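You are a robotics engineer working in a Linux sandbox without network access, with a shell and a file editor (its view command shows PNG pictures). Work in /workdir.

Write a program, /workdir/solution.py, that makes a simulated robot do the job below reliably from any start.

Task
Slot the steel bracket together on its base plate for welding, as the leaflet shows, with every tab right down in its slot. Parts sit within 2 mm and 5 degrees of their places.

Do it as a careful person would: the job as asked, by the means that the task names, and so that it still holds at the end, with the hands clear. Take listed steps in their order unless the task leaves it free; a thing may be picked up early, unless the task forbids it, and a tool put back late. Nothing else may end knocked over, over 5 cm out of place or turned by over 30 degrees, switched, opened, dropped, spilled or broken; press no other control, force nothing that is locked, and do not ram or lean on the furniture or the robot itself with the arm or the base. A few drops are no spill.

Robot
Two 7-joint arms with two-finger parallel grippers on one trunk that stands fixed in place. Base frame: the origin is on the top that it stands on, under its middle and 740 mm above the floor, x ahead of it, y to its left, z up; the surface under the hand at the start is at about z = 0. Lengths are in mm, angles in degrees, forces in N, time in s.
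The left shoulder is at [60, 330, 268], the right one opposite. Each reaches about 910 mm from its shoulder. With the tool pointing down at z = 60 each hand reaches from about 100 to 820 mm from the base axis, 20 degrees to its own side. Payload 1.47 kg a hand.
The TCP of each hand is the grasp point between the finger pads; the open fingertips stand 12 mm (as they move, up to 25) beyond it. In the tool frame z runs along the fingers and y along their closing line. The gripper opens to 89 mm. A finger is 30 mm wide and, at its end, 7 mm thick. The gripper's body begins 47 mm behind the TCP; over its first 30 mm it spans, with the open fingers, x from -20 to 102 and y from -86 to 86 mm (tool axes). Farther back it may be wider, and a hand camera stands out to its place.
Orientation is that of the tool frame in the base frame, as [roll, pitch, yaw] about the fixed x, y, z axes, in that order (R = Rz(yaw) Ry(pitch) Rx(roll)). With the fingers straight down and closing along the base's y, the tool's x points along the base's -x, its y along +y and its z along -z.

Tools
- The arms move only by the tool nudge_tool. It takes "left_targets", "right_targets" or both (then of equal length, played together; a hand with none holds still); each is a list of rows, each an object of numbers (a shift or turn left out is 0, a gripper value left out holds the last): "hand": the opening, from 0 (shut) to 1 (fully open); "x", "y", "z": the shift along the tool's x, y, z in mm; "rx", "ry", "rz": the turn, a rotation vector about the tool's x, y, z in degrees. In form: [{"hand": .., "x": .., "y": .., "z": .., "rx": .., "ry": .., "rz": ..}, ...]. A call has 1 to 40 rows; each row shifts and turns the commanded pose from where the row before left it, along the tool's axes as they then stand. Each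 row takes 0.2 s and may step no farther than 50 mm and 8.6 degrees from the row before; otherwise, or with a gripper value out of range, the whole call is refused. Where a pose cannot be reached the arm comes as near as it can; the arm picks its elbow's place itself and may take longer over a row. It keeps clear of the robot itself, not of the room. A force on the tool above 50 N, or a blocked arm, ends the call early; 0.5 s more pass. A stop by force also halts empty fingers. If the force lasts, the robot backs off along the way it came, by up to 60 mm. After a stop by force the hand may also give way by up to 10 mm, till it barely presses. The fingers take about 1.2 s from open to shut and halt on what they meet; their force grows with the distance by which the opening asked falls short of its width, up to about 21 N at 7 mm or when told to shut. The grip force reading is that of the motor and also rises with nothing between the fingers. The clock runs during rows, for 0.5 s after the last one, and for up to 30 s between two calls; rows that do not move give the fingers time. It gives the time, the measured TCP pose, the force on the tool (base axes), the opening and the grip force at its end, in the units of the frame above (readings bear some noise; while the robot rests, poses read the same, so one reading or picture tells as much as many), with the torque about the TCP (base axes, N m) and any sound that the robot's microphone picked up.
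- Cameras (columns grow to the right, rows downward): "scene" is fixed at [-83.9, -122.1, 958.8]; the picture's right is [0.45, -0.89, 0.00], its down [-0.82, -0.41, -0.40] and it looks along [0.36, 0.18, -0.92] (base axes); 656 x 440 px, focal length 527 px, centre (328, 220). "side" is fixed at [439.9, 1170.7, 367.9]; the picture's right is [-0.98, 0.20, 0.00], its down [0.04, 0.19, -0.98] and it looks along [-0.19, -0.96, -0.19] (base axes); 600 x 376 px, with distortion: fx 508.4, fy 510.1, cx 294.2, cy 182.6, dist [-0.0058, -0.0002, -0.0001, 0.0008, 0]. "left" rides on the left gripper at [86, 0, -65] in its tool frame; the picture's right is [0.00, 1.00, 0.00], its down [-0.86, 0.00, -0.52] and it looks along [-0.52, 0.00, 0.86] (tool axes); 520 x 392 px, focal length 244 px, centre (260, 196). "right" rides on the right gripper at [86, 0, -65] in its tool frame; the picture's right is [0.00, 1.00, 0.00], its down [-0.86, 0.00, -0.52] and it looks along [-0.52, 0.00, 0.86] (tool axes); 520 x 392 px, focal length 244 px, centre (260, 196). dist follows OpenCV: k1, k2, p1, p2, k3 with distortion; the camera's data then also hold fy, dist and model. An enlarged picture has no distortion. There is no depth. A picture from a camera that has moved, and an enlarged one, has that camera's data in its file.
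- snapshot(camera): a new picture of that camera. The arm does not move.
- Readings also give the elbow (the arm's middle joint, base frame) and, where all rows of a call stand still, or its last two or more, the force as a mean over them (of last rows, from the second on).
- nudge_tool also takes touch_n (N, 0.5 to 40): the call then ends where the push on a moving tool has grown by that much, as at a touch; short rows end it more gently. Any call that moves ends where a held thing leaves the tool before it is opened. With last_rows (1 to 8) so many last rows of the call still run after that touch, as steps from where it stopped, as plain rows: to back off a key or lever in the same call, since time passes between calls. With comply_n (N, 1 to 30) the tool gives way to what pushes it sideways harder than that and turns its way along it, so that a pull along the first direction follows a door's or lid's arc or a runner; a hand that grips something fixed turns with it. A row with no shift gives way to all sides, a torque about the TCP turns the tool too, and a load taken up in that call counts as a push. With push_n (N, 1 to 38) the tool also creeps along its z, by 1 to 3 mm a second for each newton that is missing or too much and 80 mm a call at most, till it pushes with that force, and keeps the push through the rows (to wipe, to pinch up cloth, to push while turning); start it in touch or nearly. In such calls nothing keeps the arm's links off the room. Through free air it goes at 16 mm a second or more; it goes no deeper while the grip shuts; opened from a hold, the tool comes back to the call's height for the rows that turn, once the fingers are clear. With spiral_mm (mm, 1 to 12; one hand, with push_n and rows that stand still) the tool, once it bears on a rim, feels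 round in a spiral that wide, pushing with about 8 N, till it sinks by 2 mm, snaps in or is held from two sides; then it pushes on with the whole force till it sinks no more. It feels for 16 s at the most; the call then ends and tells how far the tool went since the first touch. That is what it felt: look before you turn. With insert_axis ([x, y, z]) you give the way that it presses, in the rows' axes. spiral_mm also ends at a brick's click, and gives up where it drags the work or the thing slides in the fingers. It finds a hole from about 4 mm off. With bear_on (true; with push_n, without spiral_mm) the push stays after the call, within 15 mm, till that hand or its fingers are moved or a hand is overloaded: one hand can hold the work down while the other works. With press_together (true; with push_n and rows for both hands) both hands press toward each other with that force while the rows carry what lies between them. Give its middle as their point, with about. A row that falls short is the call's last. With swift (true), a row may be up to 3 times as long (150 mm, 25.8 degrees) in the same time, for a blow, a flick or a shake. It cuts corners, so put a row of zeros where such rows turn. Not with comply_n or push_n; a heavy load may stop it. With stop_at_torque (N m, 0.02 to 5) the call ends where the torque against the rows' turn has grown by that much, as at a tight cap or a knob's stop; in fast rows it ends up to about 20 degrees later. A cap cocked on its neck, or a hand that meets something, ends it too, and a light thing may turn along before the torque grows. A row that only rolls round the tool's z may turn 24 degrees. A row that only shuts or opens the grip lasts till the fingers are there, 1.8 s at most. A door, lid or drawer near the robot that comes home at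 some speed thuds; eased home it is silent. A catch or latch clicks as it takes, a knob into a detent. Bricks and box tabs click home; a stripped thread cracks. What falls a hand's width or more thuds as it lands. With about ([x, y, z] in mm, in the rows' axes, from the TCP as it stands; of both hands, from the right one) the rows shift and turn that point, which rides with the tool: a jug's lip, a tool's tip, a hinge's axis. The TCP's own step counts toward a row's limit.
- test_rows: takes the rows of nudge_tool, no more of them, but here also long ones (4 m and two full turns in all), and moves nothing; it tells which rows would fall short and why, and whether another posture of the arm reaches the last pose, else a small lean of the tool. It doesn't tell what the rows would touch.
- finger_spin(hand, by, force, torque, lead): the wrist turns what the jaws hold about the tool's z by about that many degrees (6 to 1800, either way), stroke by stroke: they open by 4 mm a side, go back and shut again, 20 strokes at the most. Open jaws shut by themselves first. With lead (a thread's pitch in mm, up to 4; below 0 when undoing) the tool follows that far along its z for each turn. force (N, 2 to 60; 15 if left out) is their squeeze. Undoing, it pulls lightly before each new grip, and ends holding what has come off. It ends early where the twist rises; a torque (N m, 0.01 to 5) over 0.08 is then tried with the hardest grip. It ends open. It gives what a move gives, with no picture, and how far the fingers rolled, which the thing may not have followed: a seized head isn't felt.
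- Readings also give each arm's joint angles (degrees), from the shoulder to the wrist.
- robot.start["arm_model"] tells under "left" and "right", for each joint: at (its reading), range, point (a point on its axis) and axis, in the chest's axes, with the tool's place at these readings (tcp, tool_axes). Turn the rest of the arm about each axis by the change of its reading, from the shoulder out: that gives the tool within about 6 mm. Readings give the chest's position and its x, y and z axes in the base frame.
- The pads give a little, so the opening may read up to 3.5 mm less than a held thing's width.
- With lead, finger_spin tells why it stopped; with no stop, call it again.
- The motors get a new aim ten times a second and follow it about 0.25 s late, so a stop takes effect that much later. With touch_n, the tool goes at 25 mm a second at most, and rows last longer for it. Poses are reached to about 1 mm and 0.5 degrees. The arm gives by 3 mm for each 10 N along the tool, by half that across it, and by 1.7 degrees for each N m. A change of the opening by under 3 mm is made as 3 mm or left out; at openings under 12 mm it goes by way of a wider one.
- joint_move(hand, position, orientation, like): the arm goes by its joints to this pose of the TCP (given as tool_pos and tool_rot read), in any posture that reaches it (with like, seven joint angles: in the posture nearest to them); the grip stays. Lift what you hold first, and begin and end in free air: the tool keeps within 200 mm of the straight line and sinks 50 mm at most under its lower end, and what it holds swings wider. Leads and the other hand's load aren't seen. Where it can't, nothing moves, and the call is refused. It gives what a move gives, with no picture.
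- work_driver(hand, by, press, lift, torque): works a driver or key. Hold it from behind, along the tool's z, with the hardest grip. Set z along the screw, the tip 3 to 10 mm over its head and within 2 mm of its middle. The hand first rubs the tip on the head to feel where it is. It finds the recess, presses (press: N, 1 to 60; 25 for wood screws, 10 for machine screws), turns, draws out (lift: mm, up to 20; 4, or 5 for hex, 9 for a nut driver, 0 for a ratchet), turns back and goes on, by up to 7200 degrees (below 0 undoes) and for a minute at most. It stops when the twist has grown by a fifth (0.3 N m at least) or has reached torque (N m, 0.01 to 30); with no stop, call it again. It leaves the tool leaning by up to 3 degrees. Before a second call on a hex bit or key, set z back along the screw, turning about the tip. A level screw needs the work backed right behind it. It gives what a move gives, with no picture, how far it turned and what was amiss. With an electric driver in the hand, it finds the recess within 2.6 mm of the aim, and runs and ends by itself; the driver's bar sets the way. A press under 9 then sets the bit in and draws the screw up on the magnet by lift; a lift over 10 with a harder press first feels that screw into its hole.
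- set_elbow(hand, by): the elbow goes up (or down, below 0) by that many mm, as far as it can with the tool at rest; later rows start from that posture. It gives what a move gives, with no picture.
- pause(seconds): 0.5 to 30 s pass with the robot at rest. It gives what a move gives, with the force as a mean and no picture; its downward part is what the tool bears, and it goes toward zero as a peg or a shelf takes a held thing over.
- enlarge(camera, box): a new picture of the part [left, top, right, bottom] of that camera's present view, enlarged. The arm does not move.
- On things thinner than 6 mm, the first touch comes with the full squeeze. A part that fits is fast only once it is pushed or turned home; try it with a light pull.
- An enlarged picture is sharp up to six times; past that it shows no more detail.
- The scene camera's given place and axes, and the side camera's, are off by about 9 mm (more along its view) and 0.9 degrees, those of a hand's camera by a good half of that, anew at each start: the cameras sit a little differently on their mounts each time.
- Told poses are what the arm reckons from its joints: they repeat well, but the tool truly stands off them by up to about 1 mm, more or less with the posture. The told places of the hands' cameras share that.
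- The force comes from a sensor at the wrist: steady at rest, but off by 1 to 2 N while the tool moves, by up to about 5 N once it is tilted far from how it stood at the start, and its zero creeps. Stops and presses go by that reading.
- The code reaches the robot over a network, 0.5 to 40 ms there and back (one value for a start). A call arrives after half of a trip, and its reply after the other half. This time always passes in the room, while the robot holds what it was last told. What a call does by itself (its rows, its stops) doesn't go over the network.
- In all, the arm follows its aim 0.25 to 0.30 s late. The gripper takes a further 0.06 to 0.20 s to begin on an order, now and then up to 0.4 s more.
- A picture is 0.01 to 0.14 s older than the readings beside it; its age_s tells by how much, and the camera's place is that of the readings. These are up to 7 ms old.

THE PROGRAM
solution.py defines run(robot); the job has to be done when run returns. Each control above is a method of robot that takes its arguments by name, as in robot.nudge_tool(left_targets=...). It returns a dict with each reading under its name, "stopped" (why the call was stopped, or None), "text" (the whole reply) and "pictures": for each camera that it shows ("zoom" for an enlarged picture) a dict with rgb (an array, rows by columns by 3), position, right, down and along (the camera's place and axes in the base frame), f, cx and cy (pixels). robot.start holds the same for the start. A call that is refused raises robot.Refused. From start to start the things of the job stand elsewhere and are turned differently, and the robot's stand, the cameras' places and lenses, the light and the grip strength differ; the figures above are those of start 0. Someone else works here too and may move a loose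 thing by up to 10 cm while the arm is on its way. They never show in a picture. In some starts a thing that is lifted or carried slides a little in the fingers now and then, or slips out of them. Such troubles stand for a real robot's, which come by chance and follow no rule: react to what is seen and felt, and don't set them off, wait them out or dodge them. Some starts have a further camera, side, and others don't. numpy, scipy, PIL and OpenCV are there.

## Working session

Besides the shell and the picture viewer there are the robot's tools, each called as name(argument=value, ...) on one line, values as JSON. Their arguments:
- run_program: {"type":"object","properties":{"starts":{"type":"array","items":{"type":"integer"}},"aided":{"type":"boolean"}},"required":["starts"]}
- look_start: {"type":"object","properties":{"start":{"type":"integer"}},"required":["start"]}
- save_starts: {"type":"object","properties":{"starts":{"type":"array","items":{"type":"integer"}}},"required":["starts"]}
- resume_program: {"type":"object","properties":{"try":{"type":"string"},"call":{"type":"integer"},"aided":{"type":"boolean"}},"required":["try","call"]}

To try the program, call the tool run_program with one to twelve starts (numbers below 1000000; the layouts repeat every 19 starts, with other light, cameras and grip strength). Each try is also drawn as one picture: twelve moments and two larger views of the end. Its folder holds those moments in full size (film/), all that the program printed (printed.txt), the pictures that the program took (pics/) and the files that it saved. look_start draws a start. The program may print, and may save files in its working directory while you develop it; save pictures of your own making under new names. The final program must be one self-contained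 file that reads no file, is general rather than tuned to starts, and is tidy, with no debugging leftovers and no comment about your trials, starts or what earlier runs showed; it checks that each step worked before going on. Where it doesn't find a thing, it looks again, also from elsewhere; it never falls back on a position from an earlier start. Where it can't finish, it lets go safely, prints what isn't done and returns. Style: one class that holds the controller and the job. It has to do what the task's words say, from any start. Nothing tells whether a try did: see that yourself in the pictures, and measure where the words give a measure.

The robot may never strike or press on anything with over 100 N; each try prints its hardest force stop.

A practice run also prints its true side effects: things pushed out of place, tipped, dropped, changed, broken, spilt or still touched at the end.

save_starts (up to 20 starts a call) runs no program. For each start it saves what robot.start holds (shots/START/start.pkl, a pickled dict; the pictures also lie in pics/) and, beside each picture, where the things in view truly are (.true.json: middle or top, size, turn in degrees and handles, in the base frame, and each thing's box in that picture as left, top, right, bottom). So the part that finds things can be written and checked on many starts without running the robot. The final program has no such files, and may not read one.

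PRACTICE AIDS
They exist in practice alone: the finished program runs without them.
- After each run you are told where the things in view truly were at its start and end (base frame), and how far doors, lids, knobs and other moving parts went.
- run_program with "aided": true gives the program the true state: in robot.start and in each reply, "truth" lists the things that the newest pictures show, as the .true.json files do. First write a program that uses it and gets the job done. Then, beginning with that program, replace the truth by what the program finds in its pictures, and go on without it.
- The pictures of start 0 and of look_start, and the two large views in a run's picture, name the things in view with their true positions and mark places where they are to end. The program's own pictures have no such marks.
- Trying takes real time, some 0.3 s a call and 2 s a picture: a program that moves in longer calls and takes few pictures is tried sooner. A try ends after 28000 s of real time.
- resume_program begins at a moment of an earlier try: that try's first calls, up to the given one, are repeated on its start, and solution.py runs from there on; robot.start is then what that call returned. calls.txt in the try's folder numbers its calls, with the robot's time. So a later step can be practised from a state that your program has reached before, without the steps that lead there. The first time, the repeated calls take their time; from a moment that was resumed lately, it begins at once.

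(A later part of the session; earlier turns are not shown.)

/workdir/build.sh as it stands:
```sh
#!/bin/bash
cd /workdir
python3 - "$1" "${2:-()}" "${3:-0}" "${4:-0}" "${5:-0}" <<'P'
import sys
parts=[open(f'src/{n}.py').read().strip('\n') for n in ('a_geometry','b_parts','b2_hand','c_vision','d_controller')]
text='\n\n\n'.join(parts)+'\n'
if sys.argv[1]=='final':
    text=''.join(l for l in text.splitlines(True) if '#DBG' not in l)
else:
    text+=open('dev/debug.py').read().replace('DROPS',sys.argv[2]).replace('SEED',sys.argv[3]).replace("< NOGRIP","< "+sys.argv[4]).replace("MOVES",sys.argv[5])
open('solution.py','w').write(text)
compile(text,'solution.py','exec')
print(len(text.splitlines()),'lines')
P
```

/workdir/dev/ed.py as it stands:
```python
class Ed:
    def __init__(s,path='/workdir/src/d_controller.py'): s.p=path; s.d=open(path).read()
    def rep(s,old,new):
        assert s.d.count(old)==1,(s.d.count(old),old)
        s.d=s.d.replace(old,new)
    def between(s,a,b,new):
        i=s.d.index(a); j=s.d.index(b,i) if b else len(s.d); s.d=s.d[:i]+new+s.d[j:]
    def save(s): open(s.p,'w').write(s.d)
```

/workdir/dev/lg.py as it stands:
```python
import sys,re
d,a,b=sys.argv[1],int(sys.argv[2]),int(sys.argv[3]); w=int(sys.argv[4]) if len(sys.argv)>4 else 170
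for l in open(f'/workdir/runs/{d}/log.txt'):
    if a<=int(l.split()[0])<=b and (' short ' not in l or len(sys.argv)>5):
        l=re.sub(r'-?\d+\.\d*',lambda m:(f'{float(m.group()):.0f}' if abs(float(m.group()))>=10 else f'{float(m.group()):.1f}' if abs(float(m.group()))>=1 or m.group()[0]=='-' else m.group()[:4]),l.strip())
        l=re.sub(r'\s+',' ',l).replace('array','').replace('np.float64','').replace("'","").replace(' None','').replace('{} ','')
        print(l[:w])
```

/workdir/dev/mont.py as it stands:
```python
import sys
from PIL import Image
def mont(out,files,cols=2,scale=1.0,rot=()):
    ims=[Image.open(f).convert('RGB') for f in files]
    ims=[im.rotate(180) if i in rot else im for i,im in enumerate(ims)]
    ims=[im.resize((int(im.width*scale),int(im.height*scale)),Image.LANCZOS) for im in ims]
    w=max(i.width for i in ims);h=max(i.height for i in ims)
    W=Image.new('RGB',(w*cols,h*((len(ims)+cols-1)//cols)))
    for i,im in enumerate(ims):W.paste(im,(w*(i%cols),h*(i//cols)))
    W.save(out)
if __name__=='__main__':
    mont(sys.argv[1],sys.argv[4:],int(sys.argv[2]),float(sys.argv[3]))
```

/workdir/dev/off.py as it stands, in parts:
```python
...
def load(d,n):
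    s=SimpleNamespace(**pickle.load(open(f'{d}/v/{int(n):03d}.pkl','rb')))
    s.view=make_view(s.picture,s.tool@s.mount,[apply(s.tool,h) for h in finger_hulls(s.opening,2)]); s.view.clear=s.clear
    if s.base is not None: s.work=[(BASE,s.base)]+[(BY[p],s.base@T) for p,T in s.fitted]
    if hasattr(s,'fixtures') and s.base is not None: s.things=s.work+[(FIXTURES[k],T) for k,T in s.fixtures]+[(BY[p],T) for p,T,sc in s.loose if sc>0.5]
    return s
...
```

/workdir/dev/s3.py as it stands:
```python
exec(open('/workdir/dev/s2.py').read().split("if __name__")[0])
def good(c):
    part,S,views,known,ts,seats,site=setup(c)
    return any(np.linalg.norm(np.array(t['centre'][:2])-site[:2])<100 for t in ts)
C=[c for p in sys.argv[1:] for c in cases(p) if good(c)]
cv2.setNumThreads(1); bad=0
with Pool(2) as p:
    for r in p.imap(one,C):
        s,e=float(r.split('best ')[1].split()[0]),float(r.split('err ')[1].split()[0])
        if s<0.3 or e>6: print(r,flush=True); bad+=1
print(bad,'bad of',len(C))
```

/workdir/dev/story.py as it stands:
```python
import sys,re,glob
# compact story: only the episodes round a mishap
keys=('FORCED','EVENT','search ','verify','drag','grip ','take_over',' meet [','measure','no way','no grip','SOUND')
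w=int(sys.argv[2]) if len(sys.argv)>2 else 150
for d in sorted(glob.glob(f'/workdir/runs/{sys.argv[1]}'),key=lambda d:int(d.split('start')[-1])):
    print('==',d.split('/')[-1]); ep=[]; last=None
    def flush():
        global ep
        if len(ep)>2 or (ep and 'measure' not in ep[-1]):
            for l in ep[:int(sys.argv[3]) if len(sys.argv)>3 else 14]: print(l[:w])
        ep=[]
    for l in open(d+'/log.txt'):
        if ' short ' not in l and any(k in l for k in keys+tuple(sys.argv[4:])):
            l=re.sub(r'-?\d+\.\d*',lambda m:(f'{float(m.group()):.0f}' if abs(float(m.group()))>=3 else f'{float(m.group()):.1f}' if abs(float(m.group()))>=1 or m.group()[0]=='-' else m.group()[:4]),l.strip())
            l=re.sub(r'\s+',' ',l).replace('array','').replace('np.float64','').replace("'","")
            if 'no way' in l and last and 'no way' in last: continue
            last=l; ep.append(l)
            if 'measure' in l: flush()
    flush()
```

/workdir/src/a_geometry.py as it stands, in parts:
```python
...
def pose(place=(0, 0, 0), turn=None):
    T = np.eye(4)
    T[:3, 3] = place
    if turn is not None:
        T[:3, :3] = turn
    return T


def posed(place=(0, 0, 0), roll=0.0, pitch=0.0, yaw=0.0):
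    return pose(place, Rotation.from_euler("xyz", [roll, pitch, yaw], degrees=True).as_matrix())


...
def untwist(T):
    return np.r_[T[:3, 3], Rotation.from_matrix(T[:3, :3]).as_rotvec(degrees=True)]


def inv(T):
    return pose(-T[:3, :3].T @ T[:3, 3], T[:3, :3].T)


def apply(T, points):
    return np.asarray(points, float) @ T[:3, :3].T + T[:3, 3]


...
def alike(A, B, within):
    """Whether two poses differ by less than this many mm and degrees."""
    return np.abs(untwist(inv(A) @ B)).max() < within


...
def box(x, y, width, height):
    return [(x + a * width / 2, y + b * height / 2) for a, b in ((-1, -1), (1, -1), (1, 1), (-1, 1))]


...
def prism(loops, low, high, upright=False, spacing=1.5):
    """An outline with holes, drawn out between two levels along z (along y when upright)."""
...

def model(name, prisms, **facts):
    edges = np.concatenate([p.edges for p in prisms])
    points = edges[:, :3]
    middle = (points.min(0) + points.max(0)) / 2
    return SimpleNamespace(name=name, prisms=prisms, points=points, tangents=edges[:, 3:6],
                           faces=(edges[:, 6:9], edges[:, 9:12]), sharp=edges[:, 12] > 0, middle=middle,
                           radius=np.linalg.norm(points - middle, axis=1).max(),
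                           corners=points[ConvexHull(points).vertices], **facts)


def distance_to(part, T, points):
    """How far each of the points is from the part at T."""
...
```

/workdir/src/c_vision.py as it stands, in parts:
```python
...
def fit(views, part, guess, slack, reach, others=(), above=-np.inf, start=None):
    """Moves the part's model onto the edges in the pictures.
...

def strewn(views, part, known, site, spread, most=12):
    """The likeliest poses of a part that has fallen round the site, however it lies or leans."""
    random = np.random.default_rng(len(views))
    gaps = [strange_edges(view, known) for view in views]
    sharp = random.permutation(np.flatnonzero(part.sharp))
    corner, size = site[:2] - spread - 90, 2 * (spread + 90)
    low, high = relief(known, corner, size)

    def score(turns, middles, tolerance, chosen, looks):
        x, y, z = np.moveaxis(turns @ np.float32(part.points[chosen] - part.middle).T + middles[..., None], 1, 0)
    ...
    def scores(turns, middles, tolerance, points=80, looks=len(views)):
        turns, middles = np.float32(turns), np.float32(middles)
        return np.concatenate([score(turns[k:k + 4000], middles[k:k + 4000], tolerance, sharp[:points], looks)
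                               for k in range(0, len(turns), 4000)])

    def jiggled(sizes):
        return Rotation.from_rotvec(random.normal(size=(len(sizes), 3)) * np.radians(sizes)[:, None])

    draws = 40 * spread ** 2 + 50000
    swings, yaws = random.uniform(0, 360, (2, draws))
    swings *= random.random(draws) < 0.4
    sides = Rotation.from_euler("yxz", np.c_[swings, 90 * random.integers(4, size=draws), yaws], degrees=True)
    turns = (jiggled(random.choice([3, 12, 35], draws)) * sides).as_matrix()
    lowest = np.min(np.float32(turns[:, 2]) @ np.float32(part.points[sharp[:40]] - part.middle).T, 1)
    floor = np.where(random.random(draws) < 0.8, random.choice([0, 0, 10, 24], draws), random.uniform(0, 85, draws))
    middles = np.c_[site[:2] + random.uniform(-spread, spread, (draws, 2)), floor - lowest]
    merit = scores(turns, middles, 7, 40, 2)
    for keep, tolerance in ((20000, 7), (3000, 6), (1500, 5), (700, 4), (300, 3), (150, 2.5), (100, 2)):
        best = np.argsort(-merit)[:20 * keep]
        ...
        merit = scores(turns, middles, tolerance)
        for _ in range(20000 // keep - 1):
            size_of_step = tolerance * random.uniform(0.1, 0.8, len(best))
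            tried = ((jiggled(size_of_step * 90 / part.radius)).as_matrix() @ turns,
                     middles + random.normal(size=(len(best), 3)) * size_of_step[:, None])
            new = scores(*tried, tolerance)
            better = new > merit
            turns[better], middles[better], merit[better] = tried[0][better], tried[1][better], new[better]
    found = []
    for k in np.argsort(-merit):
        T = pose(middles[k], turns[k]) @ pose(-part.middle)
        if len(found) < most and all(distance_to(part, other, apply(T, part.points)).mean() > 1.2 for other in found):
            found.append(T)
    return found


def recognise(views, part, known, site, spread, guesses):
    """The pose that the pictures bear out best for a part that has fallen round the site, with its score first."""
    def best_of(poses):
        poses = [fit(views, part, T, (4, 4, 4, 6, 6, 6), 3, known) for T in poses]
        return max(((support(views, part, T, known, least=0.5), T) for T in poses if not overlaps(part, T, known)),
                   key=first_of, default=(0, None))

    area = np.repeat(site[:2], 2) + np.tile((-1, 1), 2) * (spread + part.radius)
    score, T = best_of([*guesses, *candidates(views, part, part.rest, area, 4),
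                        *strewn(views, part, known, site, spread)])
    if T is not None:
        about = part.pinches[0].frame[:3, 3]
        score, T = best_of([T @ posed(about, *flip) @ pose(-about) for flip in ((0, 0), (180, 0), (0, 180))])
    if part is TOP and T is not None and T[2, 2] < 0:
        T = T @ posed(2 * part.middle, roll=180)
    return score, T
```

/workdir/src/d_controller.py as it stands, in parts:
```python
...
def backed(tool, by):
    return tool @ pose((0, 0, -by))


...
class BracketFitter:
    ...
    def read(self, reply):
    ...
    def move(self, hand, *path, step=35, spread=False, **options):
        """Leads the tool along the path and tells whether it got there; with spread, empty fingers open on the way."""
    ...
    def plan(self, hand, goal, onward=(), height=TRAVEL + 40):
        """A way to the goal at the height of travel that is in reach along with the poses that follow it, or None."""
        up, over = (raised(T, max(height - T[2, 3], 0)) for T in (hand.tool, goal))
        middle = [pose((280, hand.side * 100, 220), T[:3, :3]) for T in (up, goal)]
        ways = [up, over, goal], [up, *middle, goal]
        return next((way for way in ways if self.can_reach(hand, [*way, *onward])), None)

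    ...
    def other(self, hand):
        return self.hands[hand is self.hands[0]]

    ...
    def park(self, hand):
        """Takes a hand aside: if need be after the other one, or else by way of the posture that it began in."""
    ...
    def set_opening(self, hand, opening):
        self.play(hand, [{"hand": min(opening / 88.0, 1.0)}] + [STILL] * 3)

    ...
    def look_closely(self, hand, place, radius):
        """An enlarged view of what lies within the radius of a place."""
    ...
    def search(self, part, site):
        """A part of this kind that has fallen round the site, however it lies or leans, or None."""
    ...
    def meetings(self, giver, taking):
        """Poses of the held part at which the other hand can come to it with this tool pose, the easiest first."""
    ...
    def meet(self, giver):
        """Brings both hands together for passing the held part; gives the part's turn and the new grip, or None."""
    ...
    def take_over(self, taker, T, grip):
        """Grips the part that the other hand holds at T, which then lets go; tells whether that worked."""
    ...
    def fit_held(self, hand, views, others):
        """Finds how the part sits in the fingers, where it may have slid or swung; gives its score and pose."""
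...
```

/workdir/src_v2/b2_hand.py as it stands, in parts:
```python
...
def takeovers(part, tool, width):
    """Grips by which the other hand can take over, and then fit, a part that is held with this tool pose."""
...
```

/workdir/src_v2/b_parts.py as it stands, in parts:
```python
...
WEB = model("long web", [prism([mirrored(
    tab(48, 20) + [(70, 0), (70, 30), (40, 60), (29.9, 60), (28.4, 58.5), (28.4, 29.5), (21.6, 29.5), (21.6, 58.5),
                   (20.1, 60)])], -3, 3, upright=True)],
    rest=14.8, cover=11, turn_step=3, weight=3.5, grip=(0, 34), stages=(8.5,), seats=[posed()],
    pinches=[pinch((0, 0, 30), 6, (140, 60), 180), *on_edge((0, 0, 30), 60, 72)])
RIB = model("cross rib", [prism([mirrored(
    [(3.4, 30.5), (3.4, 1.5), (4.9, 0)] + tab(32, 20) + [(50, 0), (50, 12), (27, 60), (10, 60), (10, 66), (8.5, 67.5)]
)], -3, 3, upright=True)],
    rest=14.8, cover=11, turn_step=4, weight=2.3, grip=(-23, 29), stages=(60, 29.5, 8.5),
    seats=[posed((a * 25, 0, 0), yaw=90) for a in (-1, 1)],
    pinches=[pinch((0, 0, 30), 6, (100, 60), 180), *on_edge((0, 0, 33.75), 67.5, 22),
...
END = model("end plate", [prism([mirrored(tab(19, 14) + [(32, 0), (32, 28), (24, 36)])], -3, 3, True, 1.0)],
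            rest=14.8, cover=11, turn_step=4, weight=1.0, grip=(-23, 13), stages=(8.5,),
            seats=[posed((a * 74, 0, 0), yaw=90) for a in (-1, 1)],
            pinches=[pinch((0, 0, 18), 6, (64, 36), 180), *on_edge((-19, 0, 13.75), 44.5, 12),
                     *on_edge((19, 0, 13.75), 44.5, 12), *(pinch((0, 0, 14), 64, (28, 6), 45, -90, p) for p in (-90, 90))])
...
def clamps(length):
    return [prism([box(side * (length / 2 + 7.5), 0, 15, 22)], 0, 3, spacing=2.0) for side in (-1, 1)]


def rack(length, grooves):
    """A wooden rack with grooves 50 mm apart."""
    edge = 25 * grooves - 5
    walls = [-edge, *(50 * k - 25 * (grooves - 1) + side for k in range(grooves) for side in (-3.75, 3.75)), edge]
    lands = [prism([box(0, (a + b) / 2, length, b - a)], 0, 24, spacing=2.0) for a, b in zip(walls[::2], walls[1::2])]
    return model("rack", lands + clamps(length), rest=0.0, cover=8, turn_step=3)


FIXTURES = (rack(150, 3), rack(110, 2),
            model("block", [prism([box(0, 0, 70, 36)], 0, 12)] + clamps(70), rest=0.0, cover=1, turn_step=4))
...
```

View /tmp/m.png

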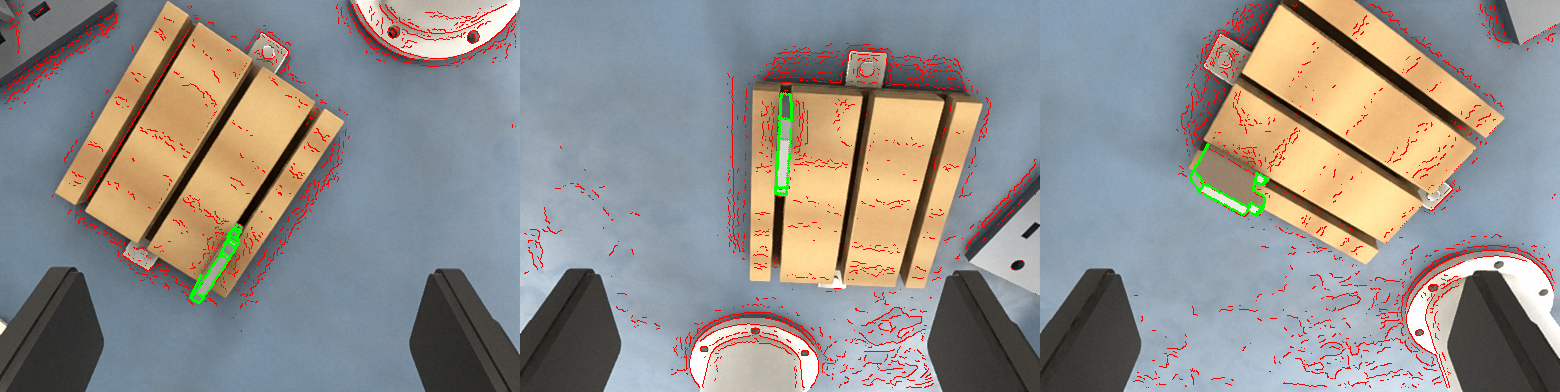

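```bash
cd /workdir && python3 - <<'P'
import sys; sys.path.insert(0,'dev')
from ed import Ed
g=Ed('/workdir/src/a_geometry.py')
g.rep("def model(name, prisms, **facts):","def model(name, prisms, grooves=(), **facts):")
g.rep("corners=points[ConvexHull(points).vertices], **facts)","corners=points[ConvexHull(points).vertices], grooves=grooves, **facts)")
g.save()
b=Ed('/workdir/src/b_parts.py')
b.between("def rack(length, grooves):","FIXTURES =",'''def rack(length, grooves):
    """A wooden rack with grooves at these places across it."""
    walls = [grooves[0] - 20, *(groove + side for groove in grooves for side in (-3.75, 3.75)), grooves[-1] + 20]
    lands = [prism([box(0, (a + b) / 2, length, b - a)], 0, 24, spacing=2.0) for a, b in zip(walls[::2], walls[1::2])]
    return model("rack", lands + clamps(length), grooves, rest=0.0, cover=8, turn_step=3)


GROOVE_FLOOR = 6.3
''')
b.rep("FIXTURES = (rack(150, 3), rack(110, 2),","FIXTURES = (rack(150, (-50, 0, 50)), rack(110, (-25, 25)),")
b.save()
e=Ed('/workdir/src/c_vision.py')
e.rep('''def strewn(views, part, known, site, spread, most=12):
''','''def in_grooves(part, known, site, spread):
    """Turns and middles of a plate that stands, on any of its edges, in a rack's groove near the site."""
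    turns, middles = [], []
    for (thing, T), swing, yaw in product(known, range(0, 360, 8), (0, 180)):
        turn = (T @ posed(pitch=swing, yaw=yaw))[:3, :3]
        height = GROOVE_FLOOR - np.min((part.corners - part.middle) @ turn[2])
        places = apply(T, np.reshape(list(product(range(-72, 73, 4), thing.grooves, [height])), (-1, 3)))
        middles += list(places[np.abs(places[:, :2] - site[:2]).max(1) < spread])
        turns += [turn] * (len(middles) - len(turns))
    return np.array(turns), np.array(middles)


def distinct(part, turns, middles, merit, most):
    """The poses of the highest merit that differ from each other."""
    found = []
    for k in np.argsort(-merit)[:100]:
        T = pose(middles[k], turns[k]) @ pose(-part.middle)
        if len(found) < most and all(distance_to(part, other, apply(T, part.points)).mean() > 1.2 for other in found):
            found.append(T)
    return found


def strewn(views, part, known, site, spread):
''')
e.between('''    found = []
    for k in np.argsort(-merit):''','def recognise','''    found = distinct(part, turns, middles, merit, 12)
    turns, middles = in_grooves(part, known, site, spread)
    if part in (WEB, RIB, END) and len(turns):
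        found += distinct(part, turns, middles, scores(turns, middles, 3.5), 5)
    return found


''')
e.rep("if part in (WEB, RIB, END) and len(turns):","if len(turns) and part.pinches[0].width < 7:")
e.rep("swings *= random.random(draws) < 0.4","swings *= random.random(draws) < 0.25")
e.save()
P
python3 dev/s2.py '025_start14' 63 | tail -6; timeout 500 python3 dev/s3.py '019*' '020*' '021_start1' '021_start1[2458]' '025*'
```

```text
0.09 False 21.6 [317.7 326.   22.1] [-0.2  0.9  0.3] [318.4 325.6  22.5] [-0.1  0.9  0.3]
0.65 False 0.9 [308.4 314.6  37.3] [-1. -0.  0.] [307.2 315.1  38.8] [-1.  0.  0.]
0.39 False 0.5 [307.8 314.7  37.7] [-0.4 -0.   0.9] [307.2 315.1  36.6] [-0.4  0.   0.9]
0.33 False 7.0 [314.9 314.8  39.2] [-1.   0.   0.3] [315.2 315.1  41. ] [-1.   0.   0.3]
0.35 False 8.9 [316.8 314.8  37. ] [-1.  0.  0.] [315.2 315.1  38.8] [-1. -0.  0.]
0.18 False 8.8 [316.5 314.9  39.9] [-0.7 -0.  -0.7] [315.2 315.1  39. ] [-0.7  0.  -0.7]
025_start18 78 round boss best 0.15 err 121.8 up[-0.1  1.  -0.1] off 75 t 8
1 bad of 50
```

```bash
cd /workdir && ./build.sh dev 3 12 0.1 0
```

```text
1627 lines
```

run_program(starts=[14,13,16,18,9,7,5,22], aided=true)

```text
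start 14: the program ran to its end; ended at 891 s after 463 calls; force stops 0; side effects: none; picture: runs/026_start14/film.png
truly, at the start (base frame, mm): slotted base plate middle [224.0, 46.0, 5.0], turned 66.0 degrees; long web middle [260.0, 215.0, 40.0], turned 0.0 degrees; cross rib middle [260.0, 265.0, 44.0], turned 0.0 degrees; end plate middle [260.0, 315.0, 29.0], turned 0.0 degrees; cross rib middle [260.0, -115.0, 44.0], turned 0.0 degrees; end plate middle [260.0, -165.0, 29.0], turned 0.0 degrees; top plate middle [300.0, -250.0, 16.0], turned 0.0 degrees; round boss middle [420.0, -303.0, 15.0], turned 11.0 degrees; leaflet middle [520.0, 34.0, 133.0], turned -100.0 degrees; parts bin middle [600.0, -420.0, 35.0], turned -87.0 degrees; arc screen middle [780.0, 50.0, 194.0], turned 0.0 degrees
truly, at the end (base frame, mm): slotted base plate middle [224.0, 46.0, 5.0], turned 66.0 degrees; long web middle [224.0, 46.0, 35.0], turned 66.0 degrees; cross rib middle [234.0, 69.0, 39.0], turned -24.0 degrees; end plate middle [255.0, 113.0, 24.0], turned -25.0 degrees; cross rib middle [213.0, 23.0, 39.0], turned 156.0 degrees; end plate middle [193.0, -21.0, 24.0], turned -24.0 degrees; top plate middle [223.0, 47.0, 74.0], turned -114.0 degrees; round boss middle [223.0, 47.0, 86.0], turned 18.0 degrees; parts bin middle [600.0, -420.0, 35.0], turned -87.0 degrees; parts bin middle [600.0, 520.0, 35.0], turned -93.0 degrees
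The bracket is fitted up, every part right down.

start 13: the program ran to its end; ended at 1074 s after 559 calls; force stops 0; side effects: none; picture: runs/026_start13/film.png
truly, at the start (base frame, mm): slotted base plate middle [260.0, 79.0, 5.0], turned -56.0 degrees; long web middle [260.0, 215.0, 40.0], turned 0.0 degrees; cross rib middle [260.0, 265.0, 44.0], turned 0.0 degrees; end plate middle [260.0, 315.0, 29.0], turned 0.0 degrees; cross rib middle [260.0, -115.0, 44.0], turned 0.0 degrees; end plate middle [260.0, -165.0, 29.0], turned 0.0 degrees; top plate middle [300.0, -250.0, 16.0], turned 0.0 degrees; round boss middle [136.0, -180.0, 15.0], turned -166.0 degrees; leaflet middle [533.0, 9.0, 133.0], turned -89.0 degrees; parts bin middle [600.0, -420.0, 35.0], turned -87.0 degrees; arc screen middle [780.0, 50.0, 194.0], turned 0.0 degrees; parts bin middle [600.0, 520.0, 35.0], turned -93.0 degrees
truly, at the end (base frame, mm): slotted base plate middle [260.0, 79.0, 5.0], turned -56.0 degrees; long web middle [260.0, 79.0, 35.0], turned 124.0 degrees; cross rib middle [246.0, 100.0, 39.0], turned 34.0 degrees; end plate middle [219.0, 140.0, 24.0], turned 34.0 degrees; cross rib middle [274.0, 58.0, 39.0], turned 34.0 degrees; end plate middle [302.0, 18.0, 24.0], turned 34.0 degrees; top plate middle [260.0, 79.0, 74.0], turned -56.0 degrees; round boss middle [260.0, 79.0, 86.0], turned -101.0 degrees; parts bin middle [600.0, -420.0, 35.0], turned -87.0 degrees; parts bin middle [600.0, 520.0, 35.0], turned -93.0 degrees
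The bracket is fitted up, every part right down.

start 16: the program ran to its end; ended at 1286 s after 629 calls; force stops 0; side effects: none; picture: runs/026_start16/film.png
truly, at the start (base frame, mm): slotted base plate middle [276.0, 18.0, 5.0], turned -12.0 degrees; long web middle [260.0, 215.0, 40.0], turned 0.0 degrees; cross rib middle [260.0, 265.0, 44.0], turned 0.0 degrees; end plate middle [260.0, 315.0, 29.0], turned 0.0 degrees; cross rib middle [260.0, -115.0, 44.0], turned 0.0 degrees; end plate middle [260.0, -165.0, 29.0], turned 0.0 degrees; top plate middle [300.0, -250.0, 16.0], turned 0.0 degrees; round boss middle [266.0, -317.0, 15.0], turned -165.0 degrees; leaflet middle [544.0, 115.0, 133.0], turned -85.0 degrees; arc screen middle [780.0, 50.0, 194.0], turned 0.0 degrees; parts bin middle [600.0, -420.0, 35.0], turned -87.0 degrees
truly, at the end (base frame, mm): slotted base plate middle [276.0, 18.0, 5.0], turned -12.0 degrees; long web middle [276.0, 18.0, 35.0], turned -12.0 degrees; cross rib middle [252.0, 24.0, 39.0], turned -102.0 degrees; end plate middle [204.0, 33.0, 24.0], turned 78.0 degrees; cross rib middle [300.0, 13.0, 39.0], turned -102.0 degrees; end plate middle [348.0, 3.0, 24.0], turned -103.0 degrees; top plate middle [276.0, 19.0, 74.0], turned -12.0 degrees; round boss middle [276.0, 19.0, 86.0], turned -163.0 degrees; parts bin middle [600.0, -420.0, 35.0], turned -87.0 degrees
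The bracket is fitted up, every part right down.

start 18: the program ran to its end; ended at 1154 s after 568 calls; force stops 0; side effects: none; picture: runs/026_start18/film.png
truly, at the start (base frame, mm): slotted base plate middle [224.0, 32.0, 5.0], turned 148.0 degrees; long web middle [260.0, 215.0, 40.0], turned 0.0 degrees; cross rib middle [260.0, 265.0, 44.0], turned 0.0 degrees; end plate middle [260.0, 315.0, 29.0], turned 0.0 degrees; cross rib middle [260.0, -115.0, 44.0], turned 0.0 degrees; end plate middle [260.0, -165.0, 29.0], turned 0.0 degrees; top plate middle [300.0, -250.0, 16.0], turned 0.0 degrees; round boss middle [434.0, -122.0, 15.0], turned 9.0 degrees; leaflet middle [514.0, 134.0, 133.0], turned -93.0 degrees; arc screen middle [780.0, 50.0, 194.0], turned 0.0 degrees
truly, at the end (base frame, mm): slotted base plate middle [224.0, 32.0, 5.0], turned 148.0 degrees; long web middle [224.0, 33.0, 35.0], turned -31.0 degrees; cross rib middle [203.0, 46.0, 39.0], turned 58.0 degrees; end plate middle [161.0, 71.0, 24.0], turned 59.0 degrees; cross rib middle [245.0, 20.0, 39.0], turned -122.0 degrees; end plate middle [287.0, -6.0, 24.0], turned -121.0 degrees; top plate middle [224.0, 33.0, 74.0], turned -31.0 degrees; round boss middle [224.0, 33.0, 86.0], turned -38.0 degrees; parts bin middle [600.0, -420.0, 35.0], turned -87.0 degrees; parts bin middle [600.0, 520.0, 35.0], turned -93.0 degrees; leaflet middle [516.0, 134.0, 133.0], turned -93.0 degrees
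The bracket is fitted up, every part right down.

start 9: the program ran to its end; ended at 918 s after 490 calls; force stops 0; side effects: none; picture: runs/026_start9/film.png
truly, at the start (base frame, mm): slotted base plate middle [245.0, 128.0, 5.0], turned -173.0 degrees; long web middle [310.0, 265.0, 40.0], turned 0.0 degrees; cross rib middle [310.0, 315.0, 44.0], turned 0.0 degrees; end plate middle [310.0, 365.0, 29.0], turned 0.0 degrees; cross rib middle [310.0, -65.0, 44.0], turned 0.0 degrees; end plate middle [310.0, -115.0, 29.0], turned 0.0 degrees; top plate middle [355.0, -202.0, 16.0], turned -4.0 degrees; round boss middle [427.0, 64.0, 15.0], turned 30.0 degrees; leaflet middle [601.0, 102.0, 133.0], turned -94.0 degrees; parts bin middle [650.0, 570.0, 35.0], turned -93.0 degrees; arc screen middle [830.0, 100.0, 194.0], turned 0.0 degrees
truly, at the end (base frame, mm): slotted base plate middle [245.0, 128.0, 5.0], turned -173.0 degrees; long web middle [245.0, 128.0, 35.0], turned 6.0 degrees; cross rib middle [270.0, 130.0, 39.0], turned 97.0 degrees; end plate middle [172.0, 119.0, 24.0], turned -83.0 degrees; cross rib middle [220.0, 125.0, 39.0], turned -83.0 degrees; end plate middle [319.0, 136.0, 24.0], turned -83.0 degrees; top plate middle [246.0, 128.0, 74.0], turned 6.0 degrees; round boss middle [245.0, 128.0, 86.0], turned 121.0 degrees
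The bracket is fitted up, every part right down.

start 7: the program ran to its end; ended at 1067 s after 517 calls; force stops 0; side effects: none; picture: runs/026_start7/film.png
truly, at the start (base frame, mm): slotted base plate middle [250.0, 108.0, 5.0], turned 123.0 degrees; long web middle [260.0, 265.0, 40.0], turned 0.0 degrees; cross rib middle [260.0, 315.0, 44.0], turned 0.0 degrees; end plate middle [260.0, 365.0, 29.0], turned 0.0 degrees; cross rib middle [260.0, -65.0, 44.0], turned 0.0 degrees; end plate middle [260.0, -115.0, 29.0], turned 0.0 degrees; top plate middle [304.0, -204.0, 16.0], turned 1.0 degrees; round boss middle [248.0, -322.0, 15.0], turned 13.0 degrees; leaflet middle [502.0, 153.0, 133.0], turned -86.0 degrees; parts bin middle [600.0, -370.0, 35.0], turned -87.0 degrees; arc screen middle [780.0, 100.0, 194.0], turned 0.0 degrees
truly, at the end (base frame, mm): slotted base plate middle [250.0, 108.0, 5.0], turned 123.0 degrees; long web middle [250.0, 108.0, 35.0], turned 123.0 degrees; cross rib middle [236.0, 129.0, 39.0], turned 33.0 degrees; end plate middle [210.0, 170.0, 24.0], turned -147.0 degrees; cross rib middle [263.0, 87.0, 39.0], turned 33.0 degrees; end plate middle [290.0, 46.0, 24.0], turned 33.0 degrees; top plate middle [249.0, 108.0, 74.0], turned -57.0 degrees; round boss middle [250.0, 108.0, 86.0], turned 16.0 degrees; parts bin middle [600.0, -370.0, 35.0], turned -87.0 degrees; leaflet middle [504.0, 152.0, 133.0], turned -87.0 degrees; parts bin middle [600.0, 570.0, 35.0], turned -93.0 degrees
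The bracket is fitted up, every part right down.

start 5: the program ran to its end; ended at 784 s after 467 calls; force stops 0; side effects: none; picture: runs/026_start5/film.png
truly, at the start (base frame, mm): slotted base plate middle [353.0, 116.0, 5.0], turned -101.0 degrees; long web middle [310.0, 265.0, 40.0], turned 0.0 degrees; cross rib middle [310.0, 315.0, 44.0], turned 0.0 degrees; end plate middle [310.0, 365.0, 29.0], turned 0.0 degrees; cross rib middle [310.0, -65.0, 44.0], turned 0.0 degrees; end plate middle [310.0, -115.0, 29.0], turned 0.0 degrees; top plate middle [350.0, -204.0, 16.0], turned 0.0 degrees; round boss middle [99.0, -185.0, 15.0], turned 159.0 degrees; leaflet middle [581.0, 95.0, 133.0], turned -93.0 degrees
truly, at the end (base frame, mm): slotted base plate middle [353.0, 116.0, 5.0], turned -101.0 degrees; long web middle [353.0, 116.0, 35.0], turned 79.0 degrees; cross rib middle [358.0, 140.0, 39.0], turned -11.0 degrees; end plate middle [368.0, 188.0, 24.0], turned -11.0 degrees; cross rib middle [348.0, 91.0, 39.0], turned -11.0 degrees; end plate middle [338.0, 44.0, 24.0], turned -11.0 degrees; top plate middle [353.0, 116.0, 74.0], turned -101.0 degrees; round boss middle [354.0, 116.0, 86.0], turned -112.0 degrees
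The bracket is fitted up, every part right down.

start 22: the program ran to its end; ended at 1059 s after 725 calls; force stops 0; side effects: none; picture: runs/026_start22/film.png
truly, at the start (base frame, mm): slotted base plate middle [310.0, 112.0, 5.0], turned 124.0 degrees; long web middle [310.0, 265.0, 40.0], turned 0.0 degrees; cross rib middle [310.0, 315.0, 44.0], turned 0.0 degrees; end plate middle [310.0, 365.0, 29.0], turned 0.0 degrees; cross rib middle [310.0, -65.0, 44.0], turned 0.0 degrees; end plate middle [310.0, -115.0, 29.0], turned 0.0 degrees; top plate middle [359.0, -201.0, 16.0], turned -1.0 degrees; round boss middle [159.0, -216.0, 15.0], turned -166.0 degrees; leaflet middle [577.0, 41.0, 133.0], turned -83.0 degrees; parts bin middle [650.0, -370.0, 35.0], turned -87.0 degrees; arc screen middle [830.0, 100.0, 194.0], turned 0.0 degrees
truly, at the end (base frame, mm): slotted base plate middle [310.0, 112.0, 5.0], turned 124.0 degrees; long web middle [310.0, 112.0, 35.0], turned 125.0 degrees; cross rib middle [296.0, 133.0, 39.0], turned 35.0 degrees; end plate middle [268.0, 173.0, 24.0], turned 34.0 degrees; cross rib middle [324.0, 92.0, 39.0], turned 35.0 degrees; end plate middle [352.0, 52.0, 24.0], turned 34.0 degrees; top plate middle [310.0, 112.0, 74.0], turned -56.0 degrees; round boss middle [310.0, 112.0, 86.0], turned -117.0 degrees
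The bracket is fitted up, every part right down.
```

```bash
cd /workdir; for d in runs/026*; do echo $d forced $(grep -c FORCED $d/log.txt) real $(grep -c "left the tool" $d/log.txt) jm $(grep -c joint_move $d/log.txt) bump $(grep -c bumped $d/log.txt) blocked $(grep -c blocked $d/log.txt) drag $(grep -c " drag " $d/log.txt) ho $(grep -c take_over $d/log.txt) pf $(grep -c "place failed" $d/log.txt); done; cat > dev/leaf.py <<'P'
import pickle,glob,sys
for r in sys.argv[1:]:
    last=None; prev=None
    for f in sorted(glob.glob(f'/workdir/runs/{r}/v/*.pkl')):
        d=pickle.load(open(f,'rb'))
        for t in d['truth']:
            if t['name']=='leaflet':
                if (t['centre'],t['yaw'])!=last:
                    last=(t['centre'],t['yaw']); print(r,prev,f[-7:],last,d['hand'],d['tool'][:3,3].round())
                prev=f[-7:]
P
python3 dev/leaf.py 026_start18 026_start7; grep -E "bumped|blocked" runs/026*/log.txt | sed -E 's/ +/ /g' | cut -c1-220
```

```text
runs/026_start13 forced 3 real 0 jm 0 bump 0 blocked 0 drag 3 ho 0 pf 0
runs/026_start14 forced 3 real 0 jm 0 bump 0 blocked 0 drag 0 ho 2 pf 0
runs/026_start16 forced 3 real 3 jm 0 bump 0 blocked 0 drag 0 ho 1 pf 0
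runs/026_start18 forced 3 real 0 jm 0 bump 0 blocked 0 drag 2 ho 2 pf 0
runs/026_start22 forced 3 real 0 jm 2 bump 0 blocked 0 drag 0 ho 5 pf 0
runs/026_start5 forced 3 real 0 jm 0 bump 0 blocked 0 drag 0 ho 1 pf 0
runs/026_start7 forced 3 real 0 jm 0 bump 0 blocked 0 drag 0 ho 1 pf 0
runs/026_start9 forced 3 real 0 jm 0 bump 0 blocked 0 drag 0 ho 2 pf 0
026_start18 None 001.pkl ([514.0, 134.0, 133.0], -93.0) left [295.  40. 243.]
026_start18 083.pkl 084.pkl ([516.0, 134.0, 133.0], -93.0) left [240.  31. 244.]
026_start7 None 001.pkl ([502.0, 153.0, 133.0], -86.0) left [295.  40. 243.]
026_start7 067.pkl 068.pkl ([504.0, 152.0, 133.0], -87.0) left [265. 108. 245.]
```

```bash
cd /workdir && python3 - <<'P'
import re
for r,a,b in (('026_start18',83,84),('026_start7',67,68)):
    L=open(f'/workdir/runs/{r}/log.txt').read().splitlines()
    ib=[i for i,l in enumerate(L) if re.search(rf'search_base {b} ',l)][0]
    print(r)
    for l in L[ib-11:ib+1]:
        l=re.sub(r' E \[.*','',l); l=re.sub(r'(\d)\.\d*',r'\1',l); print('  ',re.sub(r' +',' ',l)[:190])
P
python3 dev/story.py '026_start22' 150 40 bumped joint_move | grep -v "^[0-9]* SOUND" | grep -E "FORCED|EVENT|meet|take_over|joint|measure|grip"
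```

```text
026_start18
   633 play left 3 {} [ 282 315 125 -179 -0 179] [-0 -0 0] 23
   638 play left 18 {'touch_n': 6} [ 282 314 52 -179 0 -180 ] [0 0 0] 23
   638 confirm 83 end plate 0 [259 314 14 0 0 0] (0, array([-0, -0, -0]), 0, 0)
   640 play left 4 {} [ 282 314 52 -179 0 -180 ] [ 0 -0 0] 5
   643 play left 14 {} [ 282 314 142 -179 0 179] [-0 0 -0 ] 5
   644 play left 3 {'touch_n': 20} [ 282 314 143 -179 0 179] [-0 0 -0] 5
   652 play left 12 {'touch_n': 5} [ 215 176 142 179 0 -144 ] [0 0 0] 30
   652 FORCED end plate [ 215 176 142 179 0 -144 ]
   652 EVENT
   656 play left 15 {} [300 450 299 179 0 180 ] [0 0 0] 88
   660 play left 17 {} [ 240 31 244 -179 -25 -179] [ 0 -0 0] 88
   660 search_base 84 0 [223 32 10 0 -0 148 ]
026_start7
   468 play left 3 {} [282 365 124 179 0 179] [ 0 -0 0] 24
   472 play left 18 {'touch_n': 6} [283 365 52 179 0 179] [ 0 -0 0] 24
   472 confirm 67 end plate 0 [260 365 14 0 0 -0] (0, array([ 0, 0, -0]), -0, 0)
   474 play left 4 {} [282 365 52 179 0 179] [ 0 -0 0 ] 6
   478 play left 14 {} [283 365 143 179 0 179] [ 0 0 -0] 6
   479 play left 3 {'touch_n': 20} [283 365 143 179 0 179] [ 0 0 -0] 6
   486 play left 12 {'touch_n': 5} [ 238 219 143 -179 -0 -153] [ 0 0 -0] 30
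   486 FORCED end plate [ 238 219 143 -179 -0 -153]
   486 EVENT ('long web', [250, 108, 35], 123, 0) ('cross rib', [236, 129, 39], 33, 0)
   491 play left 14 {} [300 449 300 179 0 179] [0 0 0] 88
   494 play left 14 {} [264 107 244 180 -25 179] [ 0 -0 -0] 88
   494 search_base 68 0 [249 107 9 0 -0 122]
225 grip right [333 -65 68 180 0. 180] tips [23 -0.0 29] 6 24 True cost 0.33 beyond 0
240 FORCED cross rib [ 333 -65 152 -180 0.1 180]
240 EVENT (cross rib, [329, -65, 44], 0.0, 0) (end plate, [310, -115, 29], 0.0, 0)
293 grip right [ 352 -64 68 -180 0.11 180] tips [23 -0.0 29] 6 24 True cost 0.33 beyond 0
363 measure [54, 55] cross rib 0.71 [-0.2 0.06 -0.4 0.17 -0.1 -0.0] (0, ([-0.2, 0.62, -0.0]), -0.7, 0)
448 grip right [ 333 -115 52 180 0. 180] tips [23 -0.0 13] 6 24 True cost 0.55 beyond 0
471 FORCED end plate [ 358 10 143 -180 0. -156]
471 EVENT (long web, [310, 112, 35], 125, 0) (cross rib, [324, 92, 39], 35, 0) (end plate, [398, -95, 5], 92, 95)
523 grip right [ 387 -95 25 180 10 -179] tips [-0.0 -1.1 6] 64 76 False cost 5 beyond 0
566 meet [244 -11 172 -54 -13 10] giver [ 242 -21 187 -160 49 -65] taker [207 22 194 128 -4 -2.5] tips [-31 0. 24]
569 take_over 77 end plate 0.77 [ 0.12 0.06 -0.1 -0.6 -0.2 0.3 ] (0, ([ 0.34, 0.62, -0.0]), -0.4, 56)
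592 meet [244 -11 172 -54 -13 10] giver [ 242 -22 188 -160 50 -65 ] taker [207 22 194 127 -4 -2.4] tips [-31 0. 24]
594 take_over 79 end plate 0.75 [ 0.07 -0.0 -0.2 -0.6 -0.4 0.23] (0, ([0.28, 0.55, 0.53]), 0.1, 55)
617 meet [244 -11 172 -54 -13 10] giver [ 242 -21 187 -160 50 -65 ] taker [207 22 194 127 -4 -2.4] tips [-31 0. 24]
619 take_over 81 end plate 0.75 [ 0.08 -0.1 -0.4 -0.4 -0.2 0.15] (1, ([-0.2, 0.66, 0.97]), -0.1, 55)
641 meet [244 -11 172 -54 -13 10] giver [ 242 -22 188 -160 50 -65 ] taker [207 23 194 127 -4 -2.4] tips [-31 0. 24]
644 take_over 83 end plate 0.74 [ 0.09 0.03 -0.1 -0.3 -0.4 0.27] (0, ([0.29, 0.85, 0.29]), 0.1, 55)
730 joint_move right [ 405 -80 200 180 -23 -114 ] 200 260
736 grip left [ 388 -95 24 -179 -4 -179] tips [0. 2.5 2.0 ] 64 76 False cost 8 beyond 3
769 meet [244 9 171 -49 -0.0 155 ] giver [249 21 183 180 49 65] taker [252 -31 200 131 -0.0 155 ] tips [-24 0. 20]
771 take_over 94 end plate 0.65 [ 0.23 -0.7 -1.0 -0.5 0.5 -0.7] (1, ([-0.2, 1.5, -1.1]), -1.0, 49)
789 joint_move left [271 69 229 180 49 65] 200 260
852 measure [100, 101] end plate 0.71 [-0.4 -0.1 -0.1 0.34 -0.1 0.15] (0, ([ 0.15, -0.3, 0.16]), 0.3, 0)
866 grip right [ 359 -201 26 180 0. 179] tips [ 0. 0. -8] 56 68 True cost 0.32 beyond 0
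898 FORCED top plate [311 112 111 180 0.3 124 ]
898 EVENT (long web, [310, 112, 35], 125, 0) (cross rib, [296, 133, 39], 35, 0) (end plate, [268, 173, 24], 34, 0) (cross rib, [324, 92, 39], 35, 0) (
960 grip right [ 160 -215 37 180 15 105] tips [ 1.4 -5 6 ] 32 44 True cost 2.8 beyond 23
1024 measure [119, 120] round boss 0.86 [-0.2 -0.6 0.22 -0.3 0.31 -0.0] (1, ([ 0.05, 0.9 , -0.7]), 61, 0)
```

```bash
cd /workdir && python3 dev/lg.py 026_start22 566 592 400 | sed -E 's/ E \[[^]]*\] \[[^]]*\]//' | cut -c1-200; python3 dev/mont.py /tmp/m.png 2 0.6 runs/026_start22/v/077.jpg runs/026_start22/v/078.jpg
```

```text
566 play left 48 [206 77 237 128 -3.8 -2.6] [ 0.69 -1.4 -0.9] 88
566 meet [244 -11 172 -54 -13 9.6] giver [ 242 -21 187 -160 49 -65] taker [207 22 194 128 -3.9 -2.5] tips [-31 0. 24]
569 play left 4 [206 77 237 128 -3.9 -2.6] [ 0.34 -0.8 -0.7] 18
569 take_over 77 end plate 0.77 [ 0.12 0.06 -0.1 -0.6 -0.2 0.3 ] (0, ([ 0.34, 0.62, -0.0]), -0.4, 56)
570 play left 3 [206 75 235 128 -3.8 -2.6] [ 0.3 -0.6 -0.8] 18
572 play left 4 [206 75 235 128 -3.9 -2.6] [ 0.38 -0.6 -0.8] 18
575 play left 11 [206 131 278 128 -3.9 -2.6] [ 0.18 -0.6 -0.9] 18
583 play left 33 [ 299 450 298 -180 0. -180 ] [-0.3 0.37 -0.3 ] 89
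584 play right 5 [ 242 -22 188 -160 50 -65] [-0.1 -0.2 -0.9] 64
592 play left 35 [208 79 236 128 -3.7 -2.2] [ 0.78 -1.2 -1.0 ] 89
592 meet [244 -11 172 -54 -13 9.8] giver [ 242 -22 188 -160 50 -65 ] taker [207 22 194 127 -3.8 -2.4] tips [-31 0. 24]
```

View /tmp/m.png

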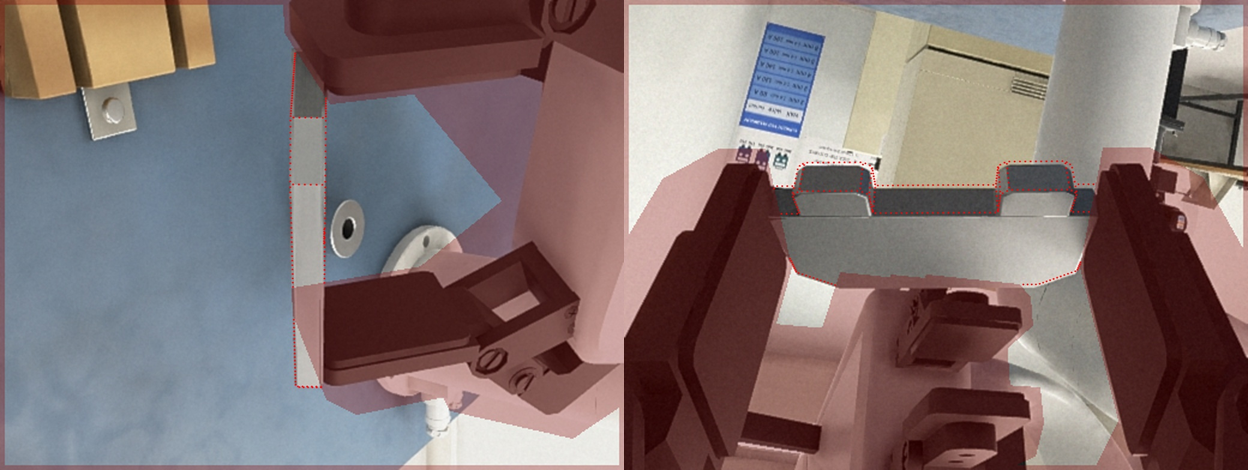

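```bash
cd /workdir && python3 - <<'P'
import sys; sys.path.insert(0,'dev')
from ed import Ed
e=Ed()
e.between('    def meet(self, giver):','    def take_over(','''    def meet(self, giver, taking):
        """Brings the other hand to just short of this tool pose on the held part; tells whether that worked."""
        taker = self.other(giver)
        self.park(taker)
        for held in self.meetings(giver, taking)[:12]:
            at = held @ taking
            way = self.plan(giver, held @ inv(giver.load.hold), height=190)
            if way is None or self.plan(taker, backed(at, 130), [backed(at, 60)], 0) is None:
                continue
            way = self.move(giver, *way) and self.plan(taker, backed(at, 130), [at], 0)
            if way and self.move(taker, *way, backed(at, 70)):
                self.log("meet", held, "giver", giver.tool, "taker", at, "taking", taking)  #DBG
                return True
            self.park(taker)
        return False

    def hand_over(self, giver):
        """Passes the held part to the other hand, in a grip that it can be fitted with; tells whether that worked."""
        load, taker = giver.load, self.other(giver)
        for skip in (0, 1, 3, 6, 10):
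            options = list(islice(takeovers(load.part, inv(load.hold), load.width), skip + 1))
            if not options:
                break
            turn, grip = options[skip % len(options)]
            if not self.meet(giver, turn @ grip.tool):
                continue
            self.set_opening(taker, grip.width + 12)
            planned = giver.tool @ load.hold
            views = [self.look_closely(hand, apply(planned, load.part.middle), load.part.radius + 15)
                     for hand in (taker, giver)]
            score, T = self.fit_held(giver, views, ())
            T = fit(views[:1], load.part, T, (1, 1, 1, 0.3, 0.3, 0.3), 2)
            self.log("take_over", views[0].n, load.part.name, score, untwist(inv(load.grasp) @ load.hold), self.true(load.part, T))  #DBG
            for view in views: self.show(view, [(load.part, T)])  #DBG
            if score > 0.22 and alike(planned, T, 10) and self.take_over(taker, T @ turn, grip):
                return True
            self.set_opening(taker, grip.width + 12)
            self.move(taker, backed(taker.tool, 70), step=8)
        return False

''')
e.save()
P
./build.sh dev 3 13 0.05 0
```

```text
1632 lines
```

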